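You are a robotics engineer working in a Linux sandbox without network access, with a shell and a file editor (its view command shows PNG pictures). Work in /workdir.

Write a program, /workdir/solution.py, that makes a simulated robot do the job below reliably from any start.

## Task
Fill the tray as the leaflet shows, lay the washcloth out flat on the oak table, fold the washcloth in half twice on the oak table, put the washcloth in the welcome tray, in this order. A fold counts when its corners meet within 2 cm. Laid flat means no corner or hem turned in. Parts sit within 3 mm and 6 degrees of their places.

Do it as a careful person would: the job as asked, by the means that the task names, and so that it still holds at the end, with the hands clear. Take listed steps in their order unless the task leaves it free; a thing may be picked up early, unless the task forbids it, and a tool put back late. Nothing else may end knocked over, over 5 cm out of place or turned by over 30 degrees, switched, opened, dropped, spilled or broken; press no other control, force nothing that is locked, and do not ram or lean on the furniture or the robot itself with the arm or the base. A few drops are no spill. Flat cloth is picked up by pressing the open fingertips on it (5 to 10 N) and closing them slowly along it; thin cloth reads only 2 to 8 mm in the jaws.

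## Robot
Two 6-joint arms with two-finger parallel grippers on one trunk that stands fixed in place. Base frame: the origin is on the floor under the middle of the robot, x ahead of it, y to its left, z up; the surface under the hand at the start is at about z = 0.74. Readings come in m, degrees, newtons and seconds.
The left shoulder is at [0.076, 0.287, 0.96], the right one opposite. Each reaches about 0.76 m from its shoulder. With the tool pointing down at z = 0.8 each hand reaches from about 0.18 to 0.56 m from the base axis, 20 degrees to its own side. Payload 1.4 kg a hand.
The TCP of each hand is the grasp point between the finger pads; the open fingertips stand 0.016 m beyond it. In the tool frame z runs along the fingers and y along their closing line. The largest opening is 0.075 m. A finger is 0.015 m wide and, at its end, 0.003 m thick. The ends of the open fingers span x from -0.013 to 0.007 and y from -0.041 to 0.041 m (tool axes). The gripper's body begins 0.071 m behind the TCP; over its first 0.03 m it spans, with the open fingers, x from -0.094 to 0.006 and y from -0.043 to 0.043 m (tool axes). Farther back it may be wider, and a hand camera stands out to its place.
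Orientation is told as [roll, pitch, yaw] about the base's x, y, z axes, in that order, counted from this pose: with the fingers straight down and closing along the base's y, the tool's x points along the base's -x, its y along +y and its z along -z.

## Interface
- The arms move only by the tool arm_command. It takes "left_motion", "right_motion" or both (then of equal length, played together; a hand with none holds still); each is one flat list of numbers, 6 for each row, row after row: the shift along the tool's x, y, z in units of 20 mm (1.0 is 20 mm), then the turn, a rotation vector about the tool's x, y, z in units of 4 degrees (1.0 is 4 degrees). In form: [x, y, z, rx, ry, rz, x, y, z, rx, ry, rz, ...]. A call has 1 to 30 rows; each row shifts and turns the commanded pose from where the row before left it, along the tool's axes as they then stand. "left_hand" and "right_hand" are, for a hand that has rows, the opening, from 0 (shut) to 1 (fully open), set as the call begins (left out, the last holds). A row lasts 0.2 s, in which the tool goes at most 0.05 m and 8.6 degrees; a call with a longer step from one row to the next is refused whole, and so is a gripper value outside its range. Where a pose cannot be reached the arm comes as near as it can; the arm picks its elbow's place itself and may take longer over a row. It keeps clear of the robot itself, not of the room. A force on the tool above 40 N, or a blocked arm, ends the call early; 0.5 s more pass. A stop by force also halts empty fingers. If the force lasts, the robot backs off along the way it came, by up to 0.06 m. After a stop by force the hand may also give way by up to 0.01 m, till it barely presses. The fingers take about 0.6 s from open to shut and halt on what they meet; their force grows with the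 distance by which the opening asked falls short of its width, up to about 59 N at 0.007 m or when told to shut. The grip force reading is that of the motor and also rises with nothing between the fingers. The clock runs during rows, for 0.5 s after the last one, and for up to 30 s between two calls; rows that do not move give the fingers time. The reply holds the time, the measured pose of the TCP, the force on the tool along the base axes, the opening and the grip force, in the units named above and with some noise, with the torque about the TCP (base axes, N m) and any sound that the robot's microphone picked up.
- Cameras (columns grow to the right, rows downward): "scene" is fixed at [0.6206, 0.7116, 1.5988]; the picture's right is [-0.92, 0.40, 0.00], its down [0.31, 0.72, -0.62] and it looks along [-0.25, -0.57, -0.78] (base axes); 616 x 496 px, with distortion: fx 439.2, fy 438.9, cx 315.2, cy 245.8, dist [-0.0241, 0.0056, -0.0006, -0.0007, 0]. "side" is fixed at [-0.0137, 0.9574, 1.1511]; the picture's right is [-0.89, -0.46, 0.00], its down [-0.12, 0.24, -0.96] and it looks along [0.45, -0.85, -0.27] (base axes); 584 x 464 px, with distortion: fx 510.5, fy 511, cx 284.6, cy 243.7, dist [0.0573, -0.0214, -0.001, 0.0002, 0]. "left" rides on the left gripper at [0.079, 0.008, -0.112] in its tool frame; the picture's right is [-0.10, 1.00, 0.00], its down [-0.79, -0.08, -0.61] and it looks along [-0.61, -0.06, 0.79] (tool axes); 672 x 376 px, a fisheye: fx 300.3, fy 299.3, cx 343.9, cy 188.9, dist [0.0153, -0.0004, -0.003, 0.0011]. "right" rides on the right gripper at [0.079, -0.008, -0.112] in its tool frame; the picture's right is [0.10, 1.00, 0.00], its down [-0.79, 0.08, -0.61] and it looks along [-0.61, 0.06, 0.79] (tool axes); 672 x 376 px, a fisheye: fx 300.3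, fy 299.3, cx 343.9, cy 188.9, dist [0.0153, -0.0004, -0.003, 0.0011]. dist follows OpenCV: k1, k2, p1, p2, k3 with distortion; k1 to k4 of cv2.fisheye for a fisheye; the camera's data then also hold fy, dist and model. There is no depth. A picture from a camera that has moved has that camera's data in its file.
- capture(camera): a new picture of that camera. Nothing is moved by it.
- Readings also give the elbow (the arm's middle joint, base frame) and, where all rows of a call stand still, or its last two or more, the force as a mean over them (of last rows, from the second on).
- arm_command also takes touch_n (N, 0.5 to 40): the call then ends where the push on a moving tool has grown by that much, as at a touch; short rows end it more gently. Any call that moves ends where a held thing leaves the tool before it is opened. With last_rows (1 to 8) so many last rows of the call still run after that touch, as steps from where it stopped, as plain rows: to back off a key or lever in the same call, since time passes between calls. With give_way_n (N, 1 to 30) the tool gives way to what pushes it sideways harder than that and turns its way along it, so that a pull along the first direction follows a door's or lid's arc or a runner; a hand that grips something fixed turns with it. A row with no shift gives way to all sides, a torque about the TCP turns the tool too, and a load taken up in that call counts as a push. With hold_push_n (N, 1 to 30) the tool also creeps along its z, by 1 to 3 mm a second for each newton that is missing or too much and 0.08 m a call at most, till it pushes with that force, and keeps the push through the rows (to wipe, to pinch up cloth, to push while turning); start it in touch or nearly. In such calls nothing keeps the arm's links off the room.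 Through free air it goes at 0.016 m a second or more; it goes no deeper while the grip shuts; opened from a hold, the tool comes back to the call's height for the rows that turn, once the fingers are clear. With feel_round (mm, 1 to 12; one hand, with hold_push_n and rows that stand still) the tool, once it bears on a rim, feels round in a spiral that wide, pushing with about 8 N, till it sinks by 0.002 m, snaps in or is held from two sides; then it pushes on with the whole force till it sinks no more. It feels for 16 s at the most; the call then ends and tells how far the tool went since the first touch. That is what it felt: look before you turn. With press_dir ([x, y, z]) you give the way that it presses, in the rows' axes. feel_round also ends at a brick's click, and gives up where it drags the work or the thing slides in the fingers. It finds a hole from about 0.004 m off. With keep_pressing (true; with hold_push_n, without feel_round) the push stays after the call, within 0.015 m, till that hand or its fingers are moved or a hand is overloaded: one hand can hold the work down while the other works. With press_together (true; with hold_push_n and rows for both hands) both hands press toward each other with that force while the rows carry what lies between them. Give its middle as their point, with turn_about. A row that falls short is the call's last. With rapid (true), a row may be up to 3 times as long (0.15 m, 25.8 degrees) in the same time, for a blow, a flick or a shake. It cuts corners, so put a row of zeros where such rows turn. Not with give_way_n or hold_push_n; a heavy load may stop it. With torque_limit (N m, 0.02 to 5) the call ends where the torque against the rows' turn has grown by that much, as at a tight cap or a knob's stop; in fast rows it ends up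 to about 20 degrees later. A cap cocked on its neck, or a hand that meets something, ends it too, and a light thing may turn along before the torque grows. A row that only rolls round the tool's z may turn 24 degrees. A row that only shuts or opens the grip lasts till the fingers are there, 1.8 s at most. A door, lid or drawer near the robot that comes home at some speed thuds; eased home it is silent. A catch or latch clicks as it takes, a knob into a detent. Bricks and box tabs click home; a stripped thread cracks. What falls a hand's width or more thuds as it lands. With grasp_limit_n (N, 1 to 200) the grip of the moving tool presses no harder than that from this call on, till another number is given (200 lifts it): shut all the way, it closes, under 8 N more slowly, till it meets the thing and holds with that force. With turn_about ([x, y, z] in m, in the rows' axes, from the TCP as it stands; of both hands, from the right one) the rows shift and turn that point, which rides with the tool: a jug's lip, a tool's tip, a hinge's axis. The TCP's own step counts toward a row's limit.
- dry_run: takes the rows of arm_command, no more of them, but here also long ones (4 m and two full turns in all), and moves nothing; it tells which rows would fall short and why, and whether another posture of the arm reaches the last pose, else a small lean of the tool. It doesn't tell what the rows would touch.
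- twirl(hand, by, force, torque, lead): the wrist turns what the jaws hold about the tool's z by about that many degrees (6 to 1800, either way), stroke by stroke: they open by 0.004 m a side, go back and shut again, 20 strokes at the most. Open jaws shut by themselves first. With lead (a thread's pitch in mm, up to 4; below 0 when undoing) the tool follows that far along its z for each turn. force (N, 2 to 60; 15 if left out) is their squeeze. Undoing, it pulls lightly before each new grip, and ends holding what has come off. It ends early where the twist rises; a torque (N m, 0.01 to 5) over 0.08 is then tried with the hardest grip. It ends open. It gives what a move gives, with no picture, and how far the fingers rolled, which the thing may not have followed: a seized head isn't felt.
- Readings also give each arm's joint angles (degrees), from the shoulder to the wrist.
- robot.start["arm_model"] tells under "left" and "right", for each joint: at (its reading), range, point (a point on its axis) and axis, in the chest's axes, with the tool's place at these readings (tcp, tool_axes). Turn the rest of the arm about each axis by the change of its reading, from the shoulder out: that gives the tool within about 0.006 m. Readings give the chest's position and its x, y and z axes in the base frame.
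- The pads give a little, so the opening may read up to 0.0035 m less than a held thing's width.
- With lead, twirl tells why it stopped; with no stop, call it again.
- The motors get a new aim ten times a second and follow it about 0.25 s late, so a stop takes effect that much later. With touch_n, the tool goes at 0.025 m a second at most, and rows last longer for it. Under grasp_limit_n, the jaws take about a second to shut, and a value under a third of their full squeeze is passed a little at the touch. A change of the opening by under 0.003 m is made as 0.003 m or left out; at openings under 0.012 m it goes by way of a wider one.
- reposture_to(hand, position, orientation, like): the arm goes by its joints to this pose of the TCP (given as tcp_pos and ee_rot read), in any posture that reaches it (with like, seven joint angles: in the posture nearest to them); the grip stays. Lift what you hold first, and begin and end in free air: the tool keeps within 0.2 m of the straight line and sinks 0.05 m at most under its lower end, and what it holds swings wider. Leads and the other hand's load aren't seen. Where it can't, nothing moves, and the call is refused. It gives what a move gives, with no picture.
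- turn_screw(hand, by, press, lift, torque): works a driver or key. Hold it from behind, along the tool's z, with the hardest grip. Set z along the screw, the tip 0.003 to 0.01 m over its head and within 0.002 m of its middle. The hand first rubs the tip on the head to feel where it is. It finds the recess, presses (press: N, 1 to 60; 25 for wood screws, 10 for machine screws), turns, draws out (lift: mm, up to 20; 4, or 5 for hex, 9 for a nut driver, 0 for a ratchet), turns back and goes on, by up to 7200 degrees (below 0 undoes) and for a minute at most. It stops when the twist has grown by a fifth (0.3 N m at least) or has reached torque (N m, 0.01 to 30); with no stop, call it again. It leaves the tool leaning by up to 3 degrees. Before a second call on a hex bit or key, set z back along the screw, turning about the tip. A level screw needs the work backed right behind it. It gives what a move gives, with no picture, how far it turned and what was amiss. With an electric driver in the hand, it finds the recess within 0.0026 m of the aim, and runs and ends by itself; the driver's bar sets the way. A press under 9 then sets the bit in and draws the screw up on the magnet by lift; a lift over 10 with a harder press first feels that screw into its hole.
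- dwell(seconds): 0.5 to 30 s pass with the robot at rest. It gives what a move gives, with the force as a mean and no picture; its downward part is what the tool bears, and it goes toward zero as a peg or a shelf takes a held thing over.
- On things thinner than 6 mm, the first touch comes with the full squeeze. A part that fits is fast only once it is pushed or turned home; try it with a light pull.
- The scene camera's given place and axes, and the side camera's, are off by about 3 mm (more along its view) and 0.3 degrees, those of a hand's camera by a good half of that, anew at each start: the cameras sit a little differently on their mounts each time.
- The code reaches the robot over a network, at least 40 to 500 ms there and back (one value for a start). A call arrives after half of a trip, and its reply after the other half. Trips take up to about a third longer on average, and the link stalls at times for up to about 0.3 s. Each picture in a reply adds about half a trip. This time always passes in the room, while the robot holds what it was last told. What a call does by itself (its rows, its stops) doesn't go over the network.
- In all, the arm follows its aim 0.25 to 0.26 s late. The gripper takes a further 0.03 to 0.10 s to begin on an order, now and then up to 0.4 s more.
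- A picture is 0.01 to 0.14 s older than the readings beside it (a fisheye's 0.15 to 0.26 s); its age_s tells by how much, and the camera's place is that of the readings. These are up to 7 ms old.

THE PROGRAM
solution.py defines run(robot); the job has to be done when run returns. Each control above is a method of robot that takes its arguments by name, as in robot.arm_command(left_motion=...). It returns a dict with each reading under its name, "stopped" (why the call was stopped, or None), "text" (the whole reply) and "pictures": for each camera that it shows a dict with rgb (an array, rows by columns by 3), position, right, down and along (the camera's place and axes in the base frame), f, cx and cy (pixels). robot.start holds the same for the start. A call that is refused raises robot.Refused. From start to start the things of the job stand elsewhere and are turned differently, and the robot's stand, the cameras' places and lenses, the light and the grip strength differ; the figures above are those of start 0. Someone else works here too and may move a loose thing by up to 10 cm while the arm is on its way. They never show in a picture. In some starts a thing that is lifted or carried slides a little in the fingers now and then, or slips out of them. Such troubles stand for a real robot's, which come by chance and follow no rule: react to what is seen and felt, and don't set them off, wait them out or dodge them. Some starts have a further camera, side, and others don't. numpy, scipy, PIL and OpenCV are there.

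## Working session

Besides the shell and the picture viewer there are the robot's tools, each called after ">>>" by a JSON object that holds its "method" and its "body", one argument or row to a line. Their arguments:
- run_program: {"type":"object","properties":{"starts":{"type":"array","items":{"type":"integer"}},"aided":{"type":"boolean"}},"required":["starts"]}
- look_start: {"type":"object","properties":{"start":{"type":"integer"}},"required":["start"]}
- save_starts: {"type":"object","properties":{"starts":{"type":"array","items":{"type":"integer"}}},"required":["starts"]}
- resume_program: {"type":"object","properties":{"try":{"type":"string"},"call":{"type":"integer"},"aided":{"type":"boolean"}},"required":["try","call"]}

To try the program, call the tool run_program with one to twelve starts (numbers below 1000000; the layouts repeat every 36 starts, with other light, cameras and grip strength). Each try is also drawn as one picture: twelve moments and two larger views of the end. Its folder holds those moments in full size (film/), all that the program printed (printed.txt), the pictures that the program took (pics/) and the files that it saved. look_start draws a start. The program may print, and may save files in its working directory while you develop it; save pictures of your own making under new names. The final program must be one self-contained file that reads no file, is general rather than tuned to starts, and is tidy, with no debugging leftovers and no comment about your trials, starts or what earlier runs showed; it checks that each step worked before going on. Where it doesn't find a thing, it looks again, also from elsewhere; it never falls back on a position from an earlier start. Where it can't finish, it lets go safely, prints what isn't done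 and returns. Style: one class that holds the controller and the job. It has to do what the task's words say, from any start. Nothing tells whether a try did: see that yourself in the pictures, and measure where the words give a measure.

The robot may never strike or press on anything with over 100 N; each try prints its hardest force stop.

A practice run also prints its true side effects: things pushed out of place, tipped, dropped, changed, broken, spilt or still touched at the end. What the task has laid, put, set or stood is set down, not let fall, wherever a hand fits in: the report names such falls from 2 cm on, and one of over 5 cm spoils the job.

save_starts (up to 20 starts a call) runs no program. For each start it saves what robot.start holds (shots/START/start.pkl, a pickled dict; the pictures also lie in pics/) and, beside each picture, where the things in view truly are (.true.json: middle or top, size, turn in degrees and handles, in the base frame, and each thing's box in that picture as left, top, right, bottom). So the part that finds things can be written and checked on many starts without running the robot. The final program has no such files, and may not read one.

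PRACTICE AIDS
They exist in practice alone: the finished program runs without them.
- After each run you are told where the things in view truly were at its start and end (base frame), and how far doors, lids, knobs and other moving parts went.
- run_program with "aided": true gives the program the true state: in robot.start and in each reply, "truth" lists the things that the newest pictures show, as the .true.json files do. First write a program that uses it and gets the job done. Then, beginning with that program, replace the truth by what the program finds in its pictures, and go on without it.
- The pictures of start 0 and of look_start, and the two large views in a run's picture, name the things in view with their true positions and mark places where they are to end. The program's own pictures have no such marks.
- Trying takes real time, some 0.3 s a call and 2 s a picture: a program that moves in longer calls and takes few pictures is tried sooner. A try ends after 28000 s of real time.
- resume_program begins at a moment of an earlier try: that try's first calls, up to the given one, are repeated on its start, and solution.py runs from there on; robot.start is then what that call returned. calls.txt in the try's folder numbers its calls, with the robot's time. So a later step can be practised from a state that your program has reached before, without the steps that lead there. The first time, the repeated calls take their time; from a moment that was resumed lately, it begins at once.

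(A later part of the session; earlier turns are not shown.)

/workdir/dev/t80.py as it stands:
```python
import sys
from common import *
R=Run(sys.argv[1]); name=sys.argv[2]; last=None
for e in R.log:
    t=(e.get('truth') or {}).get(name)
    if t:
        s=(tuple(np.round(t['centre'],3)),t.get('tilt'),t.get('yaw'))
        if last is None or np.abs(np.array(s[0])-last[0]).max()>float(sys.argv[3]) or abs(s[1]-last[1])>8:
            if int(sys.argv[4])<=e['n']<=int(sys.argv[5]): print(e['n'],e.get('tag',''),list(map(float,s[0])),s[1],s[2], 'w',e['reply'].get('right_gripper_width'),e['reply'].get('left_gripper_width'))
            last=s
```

>>> {"method": "run_program", "body": {
  "starts": [0,1,2,7,8,9,11,12,13,14,15,16],
  "aided": true
}}

```text
start 0: the program ran to its end; ended at 1589 s after 803 calls; force stops 0; side effects: none; picture: runs/049_start0/film.png
truly, at the start (base frame, m): monoi flask middle [0.43, -0.341, 0.779], turned -104.0 degrees; lotion flask middle [0.261, -0.349, 0.779], turned 59.0 degrees; bath salts flask middle [0.318, -0.346, 0.779], turned 75.0 degrees; guest soap middle [0.608, -0.24, 0.752], turned -160.0 degrees; bud vase middle [0.591, -0.013, 0.764], turned -142.0 degrees; tiare flower middle [0.58, -0.112, 0.751], turned 138.0 degrees; washcloth middle [0.373, 0.149, 0.758], its own corners [[0.385, 0.245, 0.743], [0.411, 0.144, 0.743], [0.427, -0.003, 0.754], [0.255, 0.192, 0.743]], 38% lying open; oak table top [0.525, 0.375, 0.74], turned -90.0 degrees; welcome tray top [0.333, -0.175, 0.746], turned -90.0 degrees; welcome tray middle [0.38, -0.175, 0.751], turned -90.0 degrees; flower block middle [0.575, 0.055, 0.754], turned -90.0 degrees
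truly, at the end (base frame, m): monoi flask middle [0.508, -0.105, 0.785], turned -78.0 degrees; lotion flask middle [0.505, -0.152, 0.785], turned 147.0 degrees; bath salts flask middle [0.502, -0.199, 0.785], turned 113.0 degrees; guest soap middle [0.456, -0.172, 0.764], turned -93.0 degrees; bud vase middle [0.5, -0.246, 0.77], turned -152.0 degrees; tiare flower middle [0.501, -0.245, 0.791], turned 155.0 degrees; washcloth middle [0.341, -0.159, 0.759], its own corners [[0.397, -0.098, 0.749], [0.414, -0.081, 0.763], [0.404, -0.07, 0.766], [0.407, -0.098, 0.754]], 29% lying open; oak table top [0.525, 0.375, 0.74], turned -90.0 degrees; welcome tray top [0.335, -0.166, 0.746], turned -93.0 degrees; orange t-shirt middle [0.412, 0.599, 0.766], its own corners (two of the hem, then the upper outer ends) [[0.43, 0.591, 0.741], [0.396, 0.65, 0.741], [0.374, 0.686, 0.745], [0.479, 0.526, 0.741]], the middle of its top edge [0.412, 0.714, 0.741], 24% lying open; welcome tray middle [0.382, -0.168, 0.751], turned -93.0 degrees
parts [1 0 0 0] [ 0 -1  0  0] [-1 -1  0  0] [ 0 -2  0  0] [ 1 -1  0  0] [0 0 0 0] t 685 folded 33 t 1501 stowed 29 The tray is filled and holds the folded washcloth.
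cpu 75 MB 289 t 1588.4 calls 803

start 1: the program ran to its end; ended at 991 s after 456 calls; force stops 0; side effects: none; picture: runs/049_start1/film.png
truly, at the start (base frame, m): monoi flask middle [0.455, -0.381, 0.779], turned 1.0 degrees; lotion flask middle [0.398, -0.388, 0.779], turned -7.0 degrees; bath salts flask middle [0.281, -0.31, 0.779], turned -104.0 degrees; guest soap middle [0.535, -0.388, 0.752], turned -165.0 degrees; bud vase middle [0.626, -0.401, 0.764], turned -44.0 degrees; tiare flower middle [0.675, 0.135, 0.751], turned -84.0 degrees; washcloth middle [0.449, 0.02, 0.758], its own corners [[0.414, 0.113, 0.743], [0.476, 0.035, 0.743], [0.573, -0.05, 0.743], [0.416, 0.014, 0.768]], 33% lying open; oak table top [0.625, 0.325, 0.74], turned -90.0 degrees; welcome tray top [0.433, -0.225, 0.746], turned -90.0 degrees
truly, at the end (base frame, m): monoi flask middle [0.602, -0.155, 0.785], turned 25.0 degrees; lotion flask middle [0.602, -0.202, 0.785], turned 13.0 degrees; bath salts flask middle [0.602, -0.249, 0.785], turned -47.0 degrees; guest soap middle [0.556, -0.225, 0.764], turned -90.0 degrees; bud vase middle [0.603, -0.295, 0.77], turned -34.0 degrees; tiare flower middle [0.604, -0.294, 0.791], turned 153.0 degrees; washcloth middle [0.441, -0.216, 0.76], its own corners [[0.52, -0.141, 0.757], [0.516, -0.158, 0.769], [0.502, -0.147, 0.749], [0.502, -0.149, 0.755]], 26% lying open; oak table top [0.625, 0.325, 0.74], turned -90.0 degrees; welcome tray top [0.433, -0.226, 0.746], turned -90.0 degrees; orange t-shirt middle [0.512, 0.549, 0.766], its own corners (two of the hem, then the upper outer ends) [[0.53, 0.541, 0.741], [0.496, 0.599, 0.741], [0.474, 0.636, 0.745], [0.579, 0.476, 0.741]], the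 middle of its top edge [0.512, 0.664, 0.741], 24% lying open
parts [0 1 0 0] [0 1 0 0] [0 1 0 0] [1 1 0 0] [2 2 0 0] [1 1 0 0] t 514 folded 18 t 896 stowed 20 The tray is filled and holds the folded washcloth.
cpu 44 MB 259 t 990.3 calls 456

start 2: the program ran to its end; ended at 900 s after 503 calls; force stops 0; side effects: none; picture: runs/049_start2/film.png
truly, at the start (base frame, m): monoi flask middle [0.57, -0.413, 0.779], turned -4.0 degrees; lotion flask middle [0.284, -0.101, 0.779], turned 36.0 degrees; bath salts flask middle [0.321, -0.497, 0.779], turned 110.0 degrees; guest soap middle [0.409, -0.483, 0.752], turned -86.0 degrees; bud vase middle [0.503, -0.156, 0.764], turned 74.0 degrees; tiare flower middle [0.622, -0.193, 0.751], turned -72.0 degrees; washcloth middle [0.376, -0.016, 0.758], its own corners [[0.353, 0.076, 0.743], [0.408, -0.004, 0.743], [0.492, -0.113, 0.743], [0.249, -0.022, 0.743]], 34% lying open; oak table top [0.525, 0.225, 0.74], turned -90.0 degrees; welcome tray top [0.333, -0.325, 0.746], turned -90.0 degrees; welcome tray middle [0.38, -0.325, 0.751], turned -90.0 degrees; flower block middle [0.575, -0.095, 0.754], turned -90.0 degrees
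truly, at the end (base frame, m): monoi flask middle [0.508, -0.259, 0.785], turned 18.0 degrees; lotion flask middle [0.508, -0.305, 0.785], turned -18.0 degrees; bath salts flask middle [0.51, -0.353, 0.785], turned 153.0 degrees; guest soap middle [0.463, -0.33, 0.764], turned -88.0 degrees; bud vase middle [0.512, -0.399, 0.77], turned 55.0 degrees; tiare flower middle [0.369, -0.477, 0.773], turned 134.0 degrees; washcloth middle [0.348, -0.337, 0.759], its own corners [[0.394, -0.248, 0.75], [0.389, -0.256, 0.773], [0.383, -0.247, 0.763], [0.392, -0.248, 0.758]], 26% lying open; oak table top [0.525, 0.225, 0.74], turned -90.0 degrees; welcome tray top [0.34, -0.334, 0.746], turned -88.0 degrees; welcome tray middle [0.387, -0.333, 0.751], turned -88.0 degrees; orange t-shirt middle [0.412, 0.449, 0.766], its own corners (two of the hem, then the upper outer ends) [[0.43, 0.441, 0.741], [0.396, 0.5, 0.741], [0.374, 0.536, 0.745], [0.479, 0.376, 0.741]], the middle of its top edge [0.412, 0.564, 0.741], 24% lying open; leaflet middle [0.754, -0.275, 0.873], turned -90.0 degrees; flower block middle [0.575, -0.095, 0.754], turned -90.0 degrees
parts [2 0 0 0] [0 1 0 0] [0 0 0 0] [ 1 -1  0  0] [2 0 0 0] [1 0 0 0] t 336 folded 14 t 540 stowed 11 Stopped, as the flower is not in its place. Not done: tidying up
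cpu 148 MB 1401 t 900.3 calls 503

start 7: the program ran to its end; ended at 935 s after 584 calls; force stops 0; side effects: none; picture: runs/049_start7/film.png
truly, at the start (base frame, m): monoi flask middle [0.418, -0.475, 0.779], turned 124.0 degrees; lotion flask middle [0.335, -0.492, 0.779], turned 41.0 degrees; bath salts flask middle [0.207, -0.476, 0.779], turned 10.0 degrees; guest soap middle [0.583, -0.286, 0.752], turned 68.0 degrees; bud vase middle [0.463, -0.084, 0.764], turned -96.0 degrees; tiare flower middle [0.527, 0.096, 0.751], turned 52.0 degrees; washcloth middle [0.313, 0.0, 0.763], its own corners [[0.324, 0.094, 0.743], [0.338, -0.008, 0.743], [0.389, -0.053, 0.759], [0.219, 0.063, 0.745]], 24% lying open; oak table top [0.525, 0.225, 0.74], turned -90.0 degrees; welcome tray top [0.333, -0.325, 0.746], turned -90.0 degrees; welcome tray middle [0.38, -0.325, 0.751], turned -90.0 degrees; flower block middle [0.575, -0.095, 0.754], turned -90.0 degrees
truly, at the end (base frame, m): monoi flask middle [0.501, -0.255, 0.785], turned 163.0 degrees; lotion flask middle [0.5, -0.303, 0.785], turned 63.0 degrees; bath salts flask middle [0.5, -0.35, 0.785], turned 78.0 degrees; guest soap middle [0.455, -0.325, 0.764], turned 89.0 degrees; bud vase middle [0.5, -0.395, 0.77], turned -133.0 degrees; tiare flower middle [0.502, -0.395, 0.791], turned -69.0 degrees; washcloth middle [0.347, -0.321, 0.759], its own corners [[0.419, -0.245, 0.759], [0.416, -0.243, 0.749], [0.405, -0.257, 0.768], [0.408, -0.242, 0.765]], 25% lying open; oak table top [0.525, 0.225, 0.74], turned -90.0 degrees; welcome tray top [0.332, -0.324, 0.746], turned -90.0 degrees; orange t-shirt middle [0.412, 0.449, 0.766], its own corners (two of the hem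, then the upper outer ends) [[0.43, 0.441, 0.741], [0.396, 0.5, 0.741], [0.374, 0.536, 0.745], [0.479, 0.376, 0.741]], the middle of its top edge [0.412, 0.564, 0.741], 24% lying open; welcome tray middle [0.379, -0.325, 0.751], turned -90.0 degrees
parts [0 0 0 0] [-1 -1  0  0] [-1 -1  0  0] [-1  0  0  0] [1 0 0 0] [1 0 0 0] t 457 folded 17 t 799 stowed 18 The tray is filled and holds the folded washcloth.
cpu 68 MB 256 t 935.2 calls 584

start 8: the program ran to its end; ended at 652 s after 364 calls; force stops 0; side effects: none; picture: runs/049_start8/film.png
truly, at the start (base frame, m): monoi flask middle [0.472, -0.442, 0.779], turned 16.0 degrees; lotion flask middle [0.346, -0.471, 0.779], turned 74.0 degrees; bath salts flask middle [0.276, -0.444, 0.779], turned -56.0 degrees; guest soap middle [0.658, -0.44, 0.752], turned -83.0 degrees; bud vase middle [0.571, -0.329, 0.764], turned -10.0 degrees; tiare flower middle [0.508, -0.021, 0.751], turned -173.0 degrees; washcloth middle [0.312, -0.011, 0.76], its own corners [[0.323, 0.085, 0.743], [0.355, -0.013, 0.743], [0.377, -0.137, 0.771], [0.192, 0.027, 0.743]], 35% lying open; oak table top [0.525, 0.275, 0.74], turned -90.0 degrees; welcome tray top [0.333, -0.275, 0.746], turned -90.0 degrees; flower block middle [0.575, -0.045, 0.754], turned -90.0 degrees; welcome tray middle [0.38, -0.275, 0.751], turned -90.0 degrees
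truly, at the end (base frame, m): monoi flask middle [0.501, -0.204, 0.785], turned 46.0 degrees; lotion flask middle [0.501, -0.251, 0.785], turned 102.0 degrees; bath salts flask middle [0.502, -0.298, 0.785], turned 6.0 degrees; guest soap middle [0.658, -0.44, 0.752], turned -83.0 degrees; bud vase middle [0.503, -0.344, 0.77], turned -13.0 degrees; tiare flower middle [0.364, -0.457, 0.773], turned 136.0 degrees; washcloth middle [0.312, -0.011, 0.76], its own corners [[0.323, 0.085, 0.743], [0.355, -0.013, 0.743], [0.378, -0.138, 0.77], [0.191, 0.026, 0.743]], 35% lying open; oak table top [0.525, 0.275, 0.74], turned -90.0 degrees; welcome tray top [0.333, -0.275, 0.746], turned -90.0 degrees; flower block middle [0.575, -0.045, 0.754], turned -90.0 degrees; leaflet middle [0.739, -0.177, 0.873], turned -92.0 degrees; orange t-shirt middle [0.412, 0.499, 0.766], its own corners (two of the hem, then the upper outer ends) [[0.43, 0.491, 0.741], [0.396, 0.55, 0.741], [0.374, 0.586, 0.745], [0.479, 0.426, 0.741]], the middle of its top edge [0.412, 0.614, 0.741], 24% lying open; welcome tray middle [0.38, -0.275, 0.751], turned -90.0 degrees
Stopped, as the flower is not in its place. Not done: filling the tray, making room for the washcloth, flattening and folding the washcloth, putting it in the tray, tidying up
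cpu 96 MB 1333 t 651.5 calls 364

start 9: the program ran to its end; ended at 649 s after 392 calls; force stops 0; side effects: none; picture: runs/049_start9/film.png
truly, at the start (base frame, m): monoi flask middle [0.438, -0.39, 0.779], turned -59.0 degrees; lotion flask middle [0.285, -0.366, 0.779], turned -159.0 degrees; bath salts flask middle [0.384, -0.42, 0.779], turned 166.0 degrees; guest soap middle [0.578, -0.205, 0.752], turned -10.0 degrees; bud vase middle [0.39, -0.075, 0.764], turned 167.0 degrees; tiare flower middle [0.531, -0.039, 0.751], turned -173.0 degrees; washcloth middle [0.335, 0.091, 0.763], its own corners [[0.311, 0.172, 0.743], [0.364, 0.09, 0.743], [0.448, 0.018, 0.747], [0.216, 0.107, 0.752]], 23% lying open; oak table top [0.525, 0.325, 0.74], turned -90.0 degrees; welcome tray top [0.333, -0.225, 0.746], turned -90.0 degrees; welcome tray middle [0.38, -0.225, 0.751], turned -90.0 degrees; flower block middle [0.575, 0.005, 0.754], turned -90.0 degrees
truly, at the end (base frame, m): monoi flask middle [0.51, -0.155, 0.785], turned -33.0 degrees; lotion flask middle [0.507, -0.202, 0.785], turned -114.0 degrees; bath salts flask middle [0.504, -0.249, 0.785], turned 177.0 degrees; guest soap middle [0.46, -0.222, 0.764], turned -93.0 degrees; bud vase middle [0.503, -0.296, 0.77], turned 128.0 degrees; tiare flower middle [0.505, -0.296, 0.791], turned 161.0 degrees; washcloth middle [0.348, -0.206, 0.76], its own corners [[0.412, -0.136, 0.749], [0.407, -0.138, 0.772], [0.417, -0.127, 0.76], [0.414, -0.131, 0.754]], 25% lying open; oak table top [0.525, 0.325, 0.74], turned -90.0 degrees; welcome tray top [0.338, -0.215, 0.746], turned -93.0 degrees; orange t-shirt middle [0.412, 0.549, 0.766], its own corners (two of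 the hem, then the upper outer ends) [[0.43, 0.541, 0.741], [0.396, 0.6, 0.741], [0.374, 0.636, 0.745], [0.479, 0.476, 0.741]], the middle of its top edge [0.412, 0.664, 0.741], 24% lying open; welcome tray middle [0.385, -0.218, 0.751], turned -93.0 degrees
parts [ 0 -1  0  0] [-1 -1  0  0] [-2 -1  0  0] [ 0 -2  0  0] [ 2 -2  0  0] [1 0 0 0] t 351 folded 16 t 580 stowed 15 The tray is filled and holds the folded washcloth.
cpu 49 MB 369 t 648.9 calls 392

start 11: the program ran to its end; ended at 1600 s after 803 calls; force stops 0; side effects: none; picture: runs/049_start11/film.png
truly, at the start (base frame, m): monoi flask middle [0.467, -0.387, 0.779], turned -178.0 degrees; lotion flask middle [0.309, -0.372, 0.779], turned 171.0 degrees; bath salts flask middle [0.617, -0.367, 0.779], turned -23.0 degrees; guest soap middle [0.585, -0.244, 0.752], turned -172.0 degrees; bud vase middle [0.555, 0.098, 0.764], turned 54.0 degrees; tiare flower middle [0.586, -0.145, 0.751], turned -169.0 degrees; washcloth middle [0.324, 0.032, 0.761], its own corners [[0.337, 0.119, 0.743], [0.343, 0.019, 0.742], [0.397, -0.079, 0.744], [0.25, 0.1, 0.756]], 26% lying open; oak table top [0.525, 0.325, 0.74], turned -90.0 degrees; welcome tray top [0.333, -0.225, 0.746], turned -90.0 degrees; flower block middle [0.575, 0.005, 0.754], turned -90.0 degrees; welcome tray middle [0.38, -0.225, 0.751], turned -90.0 degrees
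truly, at the end (base frame, m): monoi flask middle [0.501, -0.163, 0.785], turned -154.0 degrees; lotion flask middle [0.499, -0.21, 0.785], turned -162.0 degrees; bath salts flask middle [0.498, -0.257, 0.785], turned -13.0 degrees; guest soap middle [0.451, -0.231, 0.764], turned 88.0 degrees; bud vase middle [0.497, -0.302, 0.77], turned 28.0 degrees; tiare flower middle [0.498, -0.303, 0.791], turned 116.0 degrees; washcloth middle [0.33, -0.224, 0.759], its own corners [[0.366, -0.139, 0.749], [0.389, -0.133, 0.749], [0.377, -0.13, 0.765], [0.375, -0.144, 0.769]], 27% lying open; oak table top [0.525, 0.325, 0.74], turned -90.0 degrees; welcome tray top [0.33, -0.228, 0.746], turned -92.0 degrees; orange t-shirt middle [0.412, 0.549, 0.766], its own corners (two of the hem, then the upper outer ends) [[0.43, 0.541, 0.741], [0.396, 0.6, 0.741], [0.374, 0.636, 0.745], [0.478, 0.476, 0.741]], the middle of its top edge [0.412, 0.664, 0.741], 24% lying open; welcome tray middle [0.377, -0.23, 0.751], turned -92.0 degrees
parts [-1  1  0  0] [-1  1  0  0] [-1  0  0  0] [1 1 0 0] [1 1 0 0] [-1  0  0  0] t 606 folded 23 t 1467 stowed 24 The tray is filled and holds the folded washcloth.
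cpu 92 MB 313 t 1600.0 calls 803

start 12: the program ran to its end; ended at 714 s after 402 calls; force stops 0; side effects: none; picture: runs/049_start12/film.png
truly, at the start (base frame, m): monoi flask middle [0.389, -0.305, 0.779], turned -141.0 degrees; lotion flask middle [0.259, -0.265, 0.779], turned 72.0 degrees; bath salts flask middle [0.322, -0.304, 0.779], turned -97.0 degrees; guest soap middle [0.648, -0.25, 0.752], turned -68.0 degrees; bud vase middle [0.641, -0.039, 0.764], turned 138.0 degrees; tiare flower middle [0.607, 0.055, 0.751], turned 80.0 degrees; washcloth middle [0.421, 0.178, 0.758], its own corners [[0.395, 0.275, 0.743], [0.454, 0.191, 0.743], [0.534, 0.079, 0.768], [0.299, 0.177, 0.743]], 35% lying open; oak table top [0.575, 0.425, 0.74], turned -90.0 degrees; welcome tray top [0.383, -0.125, 0.746], turned -90.0 degrees; welcome tray middle [0.43, -0.125, 0.751], turned -90.0 degrees
truly, at the end (base frame, m): monoi flask middle [0.555, -0.055, 0.785], turned -123.0 degrees; lotion flask middle [0.553, -0.102, 0.785], turned 143.0 degrees; bath salts flask middle [0.551, -0.149, 0.785], turned -80.0 degrees; guest soap middle [0.506, -0.124, 0.764], turned -92.0 degrees; bud vase middle [0.551, -0.195, 0.77], turned 127.0 degrees; tiare flower middle [0.552, -0.194, 0.791], turned 144.0 degrees; washcloth middle [0.383, -0.123, 0.759], its own corners [[0.46, -0.061, 0.75], [0.461, -0.067, 0.773], [0.46, -0.059, 0.769], [0.459, -0.059, 0.757]], 26% lying open; oak table top [0.575, 0.425, 0.74], turned -90.0 degrees; welcome tray top [0.383, -0.121, 0.746], turned -92.0 degrees; orange t-shirt middle [0.462, 0.649, 0.766], its own corners (two of the hem, then the upper outer ends) [[0.48, 0.641, 0.741], [0.446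, 0.7, 0.741], [0.424, 0.736, 0.745], [0.528, 0.576, 0.741]], the middle of its top edge [0.462, 0.764, 0.741], 24% lying open
parts [1 1 0 0] [0 1 0 0] [0 1 0 0] [1 1 0 0] [2 2 0 0] [1 1 0 0] t 420 folded 9 t 618 stowed 8 The tray is filled and holds the folded washcloth.
cpu 42 MB 255 t 713.8 calls 402

start 13: the program ran to its end; ended at 1088 s after 634 calls; force stops 0; side effects: none; picture: runs/049_start13/film.png
truly, at the start (base frame, m): monoi flask middle [0.586, -0.167, 0.779], turned 20.0 degrees; lotion flask middle [0.422, -0.388, 0.779], turned -95.0 degrees; bath salts flask middle [0.333, -0.367, 0.779], turned -149.0 degrees; guest soap middle [0.627, -0.395, 0.752], turned 22.0 degrees; bud vase middle [0.37, -0.064, 0.764], turned -2.0 degrees; tiare flower middle [0.56, 0.137, 0.751], turned -20.0 degrees; washcloth middle [0.302, 0.043, 0.76], its own corners [[0.304, 0.14, 0.743], [0.339, 0.035, 0.743], [0.373, -0.043, 0.78], [0.178, 0.047, 0.743]], 34% lying open; oak table top [0.525, 0.325, 0.74], turned -90.0 degrees; welcome tray top [0.333, -0.225, 0.746], turned -90.0 degrees; flower block middle [0.575, 0.005, 0.754], turned -90.0 degrees; welcome tray middle [0.38, -0.225, 0.751], turned -90.0 degrees
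truly, at the end (base frame, m): monoi flask middle [0.502, -0.155, 0.785], turned 24.0 degrees; lotion flask middle [0.503, -0.202, 0.785], turned -84.0 degrees; bath salts flask middle [0.503, -0.25, 0.785], turned -137.0 degrees; guest soap middle [0.455, -0.224, 0.764], turned 91.0 degrees; bud vase middle [0.502, -0.294, 0.77], turned 62.0 degrees; tiare flower middle [0.503, -0.294, 0.791], turned -116.0 degrees; washcloth middle [0.345, -0.218, 0.759], its own corners [[0.396, -0.137, 0.752], [0.41, -0.142, 0.769], [0.402, -0.13, 0.765], [0.399, -0.135, 0.758]], 26% lying open; oak table top [0.525, 0.325, 0.74], turned -90.0 degrees; welcome tray top [0.333, -0.225, 0.746], turned -90.0 degrees; orange t-shirt middle [0.412, 0.549, 0.766], its own corners (two of the hem, then the upper outer ends) [[0.43, 0.541, 0.741], [0.396, 0.6, 0.741], [0.374, 0.636, 0.745], [0.479, 0.476, 0.741]], the middle of its top edge [0.412, 0.664, 0.741], 24% lying open; welcome tray middle [0.38, -0.225, 0.751], turned -90.0 degrees
parts [0 0 0 0] [1 0 0 0] [ 1 -1  0  0] [0 1 0 0] [1 1 0 0] [0 1 0 0] t 768 folded 14 t 1011 stowed 15 The tray is filled and holds the folded washcloth.
cpu 112 MB 595 t 1088.2 calls 634

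start 14: the program ran to its end; ended at 1260 s after 629 calls; force stops 0; side effects: none; picture: runs/049_start14/film.png
truly, at the start (base frame, m): monoi flask middle [0.333, -0.303, 0.779], turned 60.0 degrees; lotion flask middle [0.215, -0.292, 0.779], turned -118.0 degrees; bath salts flask middle [0.598, -0.305, 0.779], turned -80.0 degrees; guest soap middle [0.608, -0.072, 0.752], turned 172.0 degrees; bud vase middle [0.484, 0.239, 0.764], turned -93.0 degrees; tiare flower middle [0.49, 0.154, 0.751], turned -10.0 degrees; washcloth middle [0.286, 0.144, 0.763], its own corners [[0.268, 0.227, 0.743], [0.316, 0.142, 0.743], [0.398, 0.064, 0.757], [0.17, 0.171, 0.749]], 24% lying open; oak table top [0.525, 0.425, 0.74], turned -90.0 degrees; welcome tray top [0.333, -0.125, 0.746], turned -90.0 degrees; welcome tray middle [0.38, -0.125, 0.751], turned -90.0 degrees; flower block middle [0.575, 0.105, 0.754], turned -90.0 degrees
truly, at the end (base frame, m): monoi flask middle [0.499, -0.066, 0.785], turned 83.0 degrees; lotion flask middle [0.497, -0.114, 0.785], turned -128.0 degrees; bath salts flask middle [0.496, -0.16, 0.785], turned -77.0 degrees; guest soap middle [0.451, -0.135, 0.764], turned -91.0 degrees; bud vase middle [0.495, -0.206, 0.77], turned 155.0 degrees; tiare flower middle [0.495, -0.204, 0.792], turned 117.0 degrees; washcloth middle [0.324, -0.125, 0.759], its own corners [[0.392, -0.058, 0.751], [0.391, -0.061, 0.774], [0.396, -0.051, 0.765], [0.394, -0.057, 0.758]], 26% lying open; oak table top [0.525, 0.425, 0.74], turned -90.0 degrees; welcome tray top [0.328, -0.133, 0.746], turned -91.0 degrees; orange t-shirt middle [0.412, 0.649, 0.766], its own corners (two of the hem, then the upper outer ends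) [[0.43, 0.641, 0.741], [0.396, 0.7, 0.741], [0.374, 0.736, 0.745], [0.479, 0.576, 0.741]], the middle of its top edge [0.412, 0.764, 0.741], 24% lying open
parts [-1  0  0  0] [-1  0  0  0] [-1  0  0  0] [-1  0  0  0] [1 0 0 0] [1 0 0 0] t 567 folded 20 t 1099 stowed 11 The tray is filled and holds the folded washcloth.
cpu 60 MB 274 t 1259.9 calls 629

start 15: the program ran to its end; ended at 715 s after 400 calls; force stops 0; side effects: none; picture: runs/049_start15/film.png
truly, at the start (base frame, m): monoi flask middle [0.368, -0.492, 0.779], turned -83.0 degrees; lotion flask middle [0.282, -0.462, 0.779], turned 80.0 degrees; bath salts flask middle [0.537, -0.482, 0.779], turned 75.0 degrees; guest soap middle [0.598, -0.382, 0.752], turned 24.0 degrees; bud vase middle [0.512, 0.019, 0.764], turned 44.0 degrees; tiare flower middle [0.579, -0.315, 0.751], turned 148.0 degrees; washcloth middle [0.297, -0.041, 0.758], its own corners [[0.289, 0.055, 0.743], [0.332, -0.035, 0.743], [0.392, -0.152, 0.77], [0.182, -0.004, 0.757]], 33% lying open; oak table top [0.525, 0.225, 0.74], turned -90.0 degrees; welcome tray top [0.333, -0.325, 0.746], turned -90.0 degrees; welcome tray middle [0.38, -0.325, 0.751], turned -90.0 degrees; flower block middle [0.575, -0.095, 0.754], turned -90.0 degrees
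truly, at the end (base frame, m): monoi flask middle [0.502, -0.254, 0.785], turned -53.0 degrees; lotion flask middle [0.503, -0.301, 0.785], turned 130.0 degrees; bath salts flask middle [0.502, -0.35, 0.785], turned 98.0 degrees; guest soap middle [0.456, -0.324, 0.764], turned 90.0 degrees; bud vase middle [0.502, -0.394, 0.77], turned 10.0 degrees; tiare flower middle [0.502, -0.395, 0.791], turned 154.0 degrees; washcloth middle [0.343, -0.315, 0.759], its own corners [[0.407, -0.233, 0.752], [0.402, -0.247, 0.771], [0.401, -0.236, 0.763], [0.403, -0.237, 0.757]], 25% lying open; oak table top [0.525, 0.225, 0.74], turned -90.0 degrees; welcome tray top [0.333, -0.325, 0.746], turned -90.0 degrees; orange t-shirt middle [0.412, 0.449, 0.766], its own corners (two of the hem, then the upper outer ends) [[0.43, 0.441, 0.741], [0.396, 0.5, 0.741], [0.374, 0.536, 0.745], [0.479, 0.376, 0.741]], the middle of its top edge [0.412, 0.564, 0.741], 24% lying open; welcome tray middle [0.38, -0.325, 0.751], turned -90.0 degrees; folded teal t-shirt middle [0.376, 0.86, 0.771], turned -89.0 degrees
parts [0 1 0 0] [1 1 0 0] [ 0 -1  0  0] [0 1 0 0] [0 0 0 0] [1 1 0 0] t 422 folded 9 t 630 stowed 15 The tray is filled and holds the folded washcloth.
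cpu 45 MB 352 t 714.5 calls 400

start 16: the program ran to its end; ended at 1316 s after 639 calls; force stops 0; side effects: none; picture: runs/049_start16/film.png
truly, at the start (base frame, m): monoi flask middle [0.318, -0.378, 0.779], turned -18.0 degrees; lotion flask middle [0.44, -0.362, 0.779], turned -6.0 degrees; bath salts flask middle [0.382, -0.385, 0.779], turned -161.0 degrees; guest soap middle [0.645, -0.076, 0.752], turned 95.0 degrees; bud vase middle [0.642, -0.308, 0.764], turned 112.0 degrees; tiare flower middle [0.649, -0.163, 0.751], turned -24.0 degrees; washcloth middle [0.47, 0.032, 0.761], its own corners [[0.443, 0.117, 0.743], [0.497, 0.035, 0.743], [0.583, -0.055, 0.743], [0.41, 0.073, 0.749]], 24% lying open; oak table top [0.575, 0.325, 0.74], turned -90.0 degrees; welcome tray top [0.383, -0.225, 0.746], turned -90.0 degrees; welcome tray middle [0.43, -0.225, 0.751], turned -90.0 degrees; flower block middle [0.625, 0.005, 0.754], turned -90.0 degrees
truly, at the end (base frame, m): monoi flask middle [0.563, -0.153, 0.785], turned 40.0 degrees; lotion flask middle [0.562, -0.2, 0.785], turned 5.0 degrees; bath salts flask middle [0.564, -0.249, 0.785], turned -153.0 degrees; guest soap middle [0.516, -0.224, 0.764], turned 90.0 degrees; bud vase middle [0.564, -0.293, 0.77], turned 114.0 degrees; tiare flower middle [0.566, -0.293, 0.791], turned 94.0 degrees; washcloth middle [0.404, -0.213, 0.759], its own corners [[0.467, -0.136, 0.75], [0.465, -0.132, 0.756], [0.463, -0.13, 0.762], [0.455, -0.138, 0.774]], 25% lying open; oak table top [0.575, 0.325, 0.74], turned -90.0 degrees; welcome tray top [0.394, -0.224, 0.746], turned -90.0 degrees; orange t-shirt middle [0.462, 0.549, 0.766], its own corners (two of the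 hem, then the upper outer ends) [[0.48, 0.541, 0.741], [0.446, 0.599, 0.741], [0.424, 0.636, 0.745], [0.529, 0.476, 0.741]], the middle of its top edge [0.462, 0.664, 0.741], 24% lying open; welcome tray middle [0.441, -0.224, 0.751], turned -90.0 degrees
parts [0 1 0 0] [-1  1  0  0] [ 1 -1  0  0] [1 1 0 0] [3 1 0 0] [0 0 0 0] t 631 folded 14 t 1225 stowed 12 The tray is filled and holds the folded washcloth.
cpu 64 MB 253 t 1316.3 calls 639
```

```bash
cd /workdir/dev; grep -n "flower" ../runs/049_start8/notes.txt | cut -c1-150 | head -70; python3 t80.py 049_start8 "tiare flower" 0.004 1 400
```

```text
2:[37 t=77] plan flower False left 1.919 pitch -25 yaw -71.68
3:[40 t=100]   track flower True [-0.3 -1.3  0. ] err [ 0.4 -1.8  0.1]
4:[42 t=102]   track flower True [-1.1 -2.2  0. ] err [-0.5 -3.9  0.1]
6:[59 t=124]   track flower True [ 1.2 -0.8  0. ] err [ 1.2 -3.8  0.1]
52:[166 t=257] plan flower True right 2.609 pitch -44.94 yaw 49.92
53:[168 t=261]   track flower True [-1.5  4.2  0. ] err [-0.3 -2.2  0.1]
54:[170 t=263]   track flower True [ 0.6 -0.8  0. ] err [ 0.4 -3.   0.1]
64:[191 t=295] insert flower 0 at [ -0.4009   1.3849 -12.9228] 0.4031 0.8055
67:[202 t=316] inspect flower 0.8876 [ 0.5693  0.7801 -0.0472] 5.178
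68:[202 t=316] plan flower True right 1.057 pitch -15.79 yaw 49.03
69:[204 t=320]   track flower True [1.7 0.5 0. ] err [ 1.5  0.9 -0.7]
70:[206 t=321]   track flower True [0.8 0.3 0. ] err [ 2.3  1.2 -0.7]
78:[225 t=346] insert flower 0 at [ -1.1227   1.3237 -15.2256] 0.397 0.9051
81:[237 t=370] inspect flower 0.9547 [ 0.1538  1.673  -0.253 ] 4.625
82:[237 t=370] plan flower True right 1.052 pitch -15.7 yaw 49.22
83:[239 t=374]   track flower True [-1.8 -3.6  0. ] err [-1.7 -3.7 -0.9]
84:[241 t=375]   track flower True [0.6 0.2 0. ] err [-1.1 -3.5 -0.9]
94:[262 t=405] insert flower 0 at [  0.8861   0.731  -36.3847] 0.5215 0.9534
97:[275 t=425] inspect flower 0.8455 [  1.0594   0.5677 -10.194 ] 4.506
98:[275 t=425] plan flower True right 1.086 pitch -17.18 yaw 48.82
99:[277 t=430]   track flower True [7.  7.5 0. ] err [ 6.4  6.6 -9.8]
100:[279 t=431]   track flower True [0.7 2.  0. ] err [ 7.1  8.6 -9.8]
107:[297 t=455] insert flower 0 at [ 1.0475  0.2785 -6.326 ] 0.5864 0.9138
110:[309 t=473] inspect flower 0.4904 [  0.5315   0.258  -11.8031] 9.667
111:[309 t=473] plan flower True right 0.9555 pitch -15.46 yaw 49.05
112:[311 t=477]   track flower True [-0.6  0.1  0. ] err [22.6 -6.4 -6.8]
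113:[313 t=478]   track flower True [0.5 0.4 0. ] err [23.1 -6.  -6.8]
114:[322 t=490] search flower
115:[326 t=497] inspect flower 0 [ 0.3154 -0.2229 -0.0099] 0.2039
117:[332 t=517] rake flower right 0.07043 [ 0.4916 -0.4581  0.7632] [-0.0649  0.0261  0.    ]
119:[337 t=538] search flower
121:[344 t=564] rake flower right 0.05167 [ 0.4284 -0.3954  0.7604] [-0.0522 -0.0467  0.    ]
123:[350 t=589] search flower
125:[358 t=626] rake flower right 0.05506 [ 0.3075 -0.4728  0.7618] [0.0586 0.0383 0.    ]
1 survey [0.508, -0.021, 0.751] 75 -173.0 w 0.0751 0.0751
48 take flower [0.505, -0.02, 0.771] 75 -173.0 w 0.0751 0.0049
49 take flower [0.505, -0.019, 0.863] 76 -173.0 w 0.0751 0.0049
50 lay flower [0.289, -0.226, 0.863] 80 -160.0 w 0.0751 0.0049
52 lay flower [0.291, -0.225, 0.767] 76 -158.0 w 0.0751 0.0049
53 lay flower [0.291, -0.225, 0.757] 76 -158.0 w 0.0751 0.0049
173 take flower [0.295, -0.228, 0.757] 75 -164.0 w 0.0394 0.0142
175 take flower [0.289, -0.231, 0.78] 75 -164.0 w 0.0394 0.0142
176 take flower [0.289, -0.229, 0.894] 74 -164.0 w 0.0394 0.0142
177 seat flower [0.506, -0.339, 0.883] 1 154.0 w 0.0394 0.0142
179 seat flower [0.504, -0.341, 0.861] 1 154.0 w 0.0394 0.0142
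180 seat flower [0.504, -0.346, 0.844] 1 154.0 w 0.0394 0.0142
185 seat flower [0.501, -0.344, 0.831] 2 154.0 w 0.0394 0.0745
190 seat flower [0.5, -0.343, 0.815] 1 154.0 w 0.0394 0.0745
192 seat flower [0.501, -0.343, 0.793] 1 154.0 w 0.0394 0.0745
211 take flower [0.498, -0.345, 0.82] 4 155.0 w 0.0403 0.0745
212 take flower [0.499, -0.345, 0.875] 4 155.0 w 0.0403 0.0745
213 seat flower [0.5, -0.345, 0.882] 0 145.0 w 0.0403 0.0745
215 seat flower [0.503, -0.344, 0.862] 1 145.0 w 0.0403 0.0745
216 seat flower [0.503, -0.344, 0.843] 1 145.0 w 0.0403 0.0745
221 seat flower [0.503, -0.343, 0.832] 1 145.0 w 0.0403 0.0745
224 seat flower [0.501, -0.343, 0.813] 1 145.0 w 0.0403 0.0745
226 seat flower [0.502, -0.342, 0.792] 1 145.0 w 0.0403 0.0745
246 take flower [0.499, -0.345, 0.82] 5 144.0 w 0.04 0.0745
247 take flower [0.499, -0.345, 0.874] 5 144.0 w 0.04 0.0745
248 seat flower [0.504, -0.341, 0.882] 1 134.0 w 0.04 0.0745
250 seat flower [0.503, -0.341, 0.861] 1 134.0 w 0.04 0.0745
251 seat flower [0.504, -0.343, 0.842] 1 134.0 w 0.04 0.0745
256 seat flower [0.503, -0.344, 0.831] 1 134.0 w 0.04 0.0745
261 seat flower [0.502, -0.344, 0.815] 1 134.0 w 0.04 0.0745
263 seat flower [0.501, -0.343, 0.792] 1 134.0 w 0.04 0.0745
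284 take flower [0.499, -0.343, 0.821] 1 134.0 w 0.0374 0.0745
285 take flower [0.501, -0.343, 0.885] 0 134.0 w 0.0374 0.0745
286 seat flower [0.496, -0.348, 0.891] 3 125.0 w 0.0374 0.0745
288 seat flower [0.496, -0.351, 0.862] 2 125.0 w 0.0374 0.0745
289 seat flower [0.496, -0.356, 0.851] 3 125.0 w 0.0374 0.0745
294 seat flower [0.498, -0.351, 0.839] 4 125.0 w 0.0374 0.0745
296 seat flower [0.497, -0.35, 0.827] 4 125.0 w 0.0374 0.0745
298 seat flower [0.49, -0.346, 0.813] 28 124.0 w 0.031 0.0745
300 seat flower [0.476, -0.345, 0.788] 51 117.0 w 0.0348 0.0745
316 take flower [0.464, -0.448, 0.773] 180 146.0 w 0.0122 0.0745
334 search flower [0.414, -0.427, 0.773] 180 138.0 w 0.0 0.0745
346 search flower [0.353, -0.456, 0.774] 180 139.0 w 0.0 0.0745
361 search flower [0.363, -0.456, 0.773] 180 136.0 w 0.0 0.0745
```

```bash
cd /workdir/dev; sed -n '/stowed/,$p' ../runs/049_start2/notes.txt | cut -c1-150 | head -50; python3 t80.py 049_start2 "tiare flower" 0.004 200 500
```

```text
[375 t=580] stowed [155.8964 150.0058] 0.001034 19.47 open 0.26 area 0.2459 [[398, -252, 10], [393, -260, 33], [387, -251, 23], [396, -252, 18]]
[378 t=584]   track block True [-3.7  3.2  0. ] err [-4.   1.7  0.6]
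[378 t=584] block [-3.7002  3.166   0.    ] -1.081
[388 t=597] inspect flower 0.6401 [  1.0917   0.7879 -10.1624] 0.3009
[388 t=597] plan flower True right 1.065 pitch -19.97 yaw 50.11
[390 t=602]   track flower True [ 7.9 -8.7  0. ] err [ 7.2 -7.8 -9.7]
[392 t=603]   track flower True [-2.  -1.7  0. ] err [ 5.2 -9.5 -9.7]
[400 t=614]   load 1 [-1.3  1.7 -2.6] [ 0.1  0.1 -0.1] w 38.5 
[403 t=617]   load 1 [ 0.2  0.  -0.4] [ 0.1  0.2 -0. ] w 38.5 
[406 t=623]   load 2 [ 6.1 -0.7 -4.8] [ 0.4  3.1 -0.1] w 38.5 
[407 t=624]    miss [-0.6376 -0.7581  5.3202]
[408 t=626]    miss [-0.5511 -1.3436 -1.4717]
[409 t=628]    miss [-0.0032 -0.8919 -0.7425]
[410 t=629]    miss [ 0.5734 -0.1385  0.9882]
[411 t=631]    true [-4. -7. 43.  4.] -> [-1. -8. 35.  3.]
[412 t=631] insert flower 0 at [ 3.3664  0.0024 -4.7689] 0.7706 0.9197
[413 t=633] TROUBLE the right arm was stopped: stopped in row 7 (right hand): the held thing left the tool; the commanded pose is now the measured one
[414 t=637]    true [ -52. -106.  -17.  180.] -> [ -52. -106.  -18.  180.]
[424 t=654] search flower
[432 t=666] inspect flower 0.0163 [-0.0228  0.0371 -1.8007] 2.128
[436 t=676] plan flower False right 2.134 pitch -20 yaw 93.24
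[438 t=684]   track flower False [0. 0. 0.] err [ 30.9 -45.1 -22.1]
[438 t=684] search flower
[442 t=690] rake flower right 0.0849 [ 0.4915 -0.5166  0.7622] [-0.0605  0.0351  0.    ]
[447 t=717]   track block True [-0.3 -0.5  0. ] err [-4.1 -1.7  0.6]
[447 t=717] search flower
[451 t=726] rake flower right 0.0531 [ 0.4398 -0.4847  0.763 ] [-0.0699 -0.0032  0.    ]
[456 t=757]   track block True [ 2.  -1.6  0. ] err [-2.1 -3.2  0.6]
[456 t=757] search flower
[460 t=766] rake flower right 0.04109 [ 0.37   -0.4504  0.763 ] [-0.0362 -0.0599  0.    ]
[465 t=790]   track block True [2.1 1.7 0. ] err [ 0.1 -1.5  0.6]
[465 t=790] search flower
[469 t=797] rake flower right 0.05495 [ 0.3049 -0.5814  0.7628] [0.0344 0.0609 0.    ]
[474 t=824]   track block True [1.3 1.1 0. ] err [ 1.3 -0.5  0.6]
[474 t=824] search flower
[478 t=834] rake flower right 0.05326 [ 0.3076 -0.5352  0.7607] [0.0414 0.0564 0.    ]
[483 t=867]   track block True [-4.2 -2.2  0. ] err [-2.9 -2.7  0.6]
[483 t=867] search flower
[487 t=876] plan flower True right 0.9366 pitch -24.93 yaw 46.98
[489 t=884]   track flower True [-0.8  2.3  0. ] err [-0.5 -0.8  1.2]
[491 t=885]   track flower True [0.  0.3 0. ] err [-0.5 -0.5  1.2]
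397 take flower [0.512, -0.399, 0.82] 1 124.0 w 0.0385 0.0749
398 take flower [0.511, -0.399, 0.883] 1 124.0 w 0.0385 0.0749
399 seat flower [0.507, -0.405, 0.888] 1 -126.0 w 0.0385 0.0749
401 seat flower [0.506, -0.407, 0.865] 0 -126.0 w 0.0385 0.0749
402 seat flower [0.505, -0.41, 0.846] 1 -126.0 w 0.0385 0.0749
407 seat flower [0.51, -0.406, 0.831] 4 -126.0 w 0.0385 0.0749
408 seat flower [0.509, -0.405, 0.837] 4 -126.0 w 0.0385 0.0749
411 seat flower [0.511, -0.407, 0.827] 3 -126.0 w 0.0385 0.0749
413 seat flower [0.463, -0.507, 0.774] 180 154.0 w 0.0205 0.0749
444 search flower [0.405, -0.49, 0.773] 180 155.0 w 0.0 0.0749
453 search flower [0.355, -0.488, 0.774] 180 135.0 w 0.0 0.0749
462 search flower [0.323, -0.537, 0.773] 180 135.0 w 0.0007 0.0749
471 search flower [0.337, -0.511, 0.773] 180 135.0 w 0.0002 0.0749
480 search flower [0.369, -0.477, 0.773] 180 134.0 w 0.0002 0.0749
```

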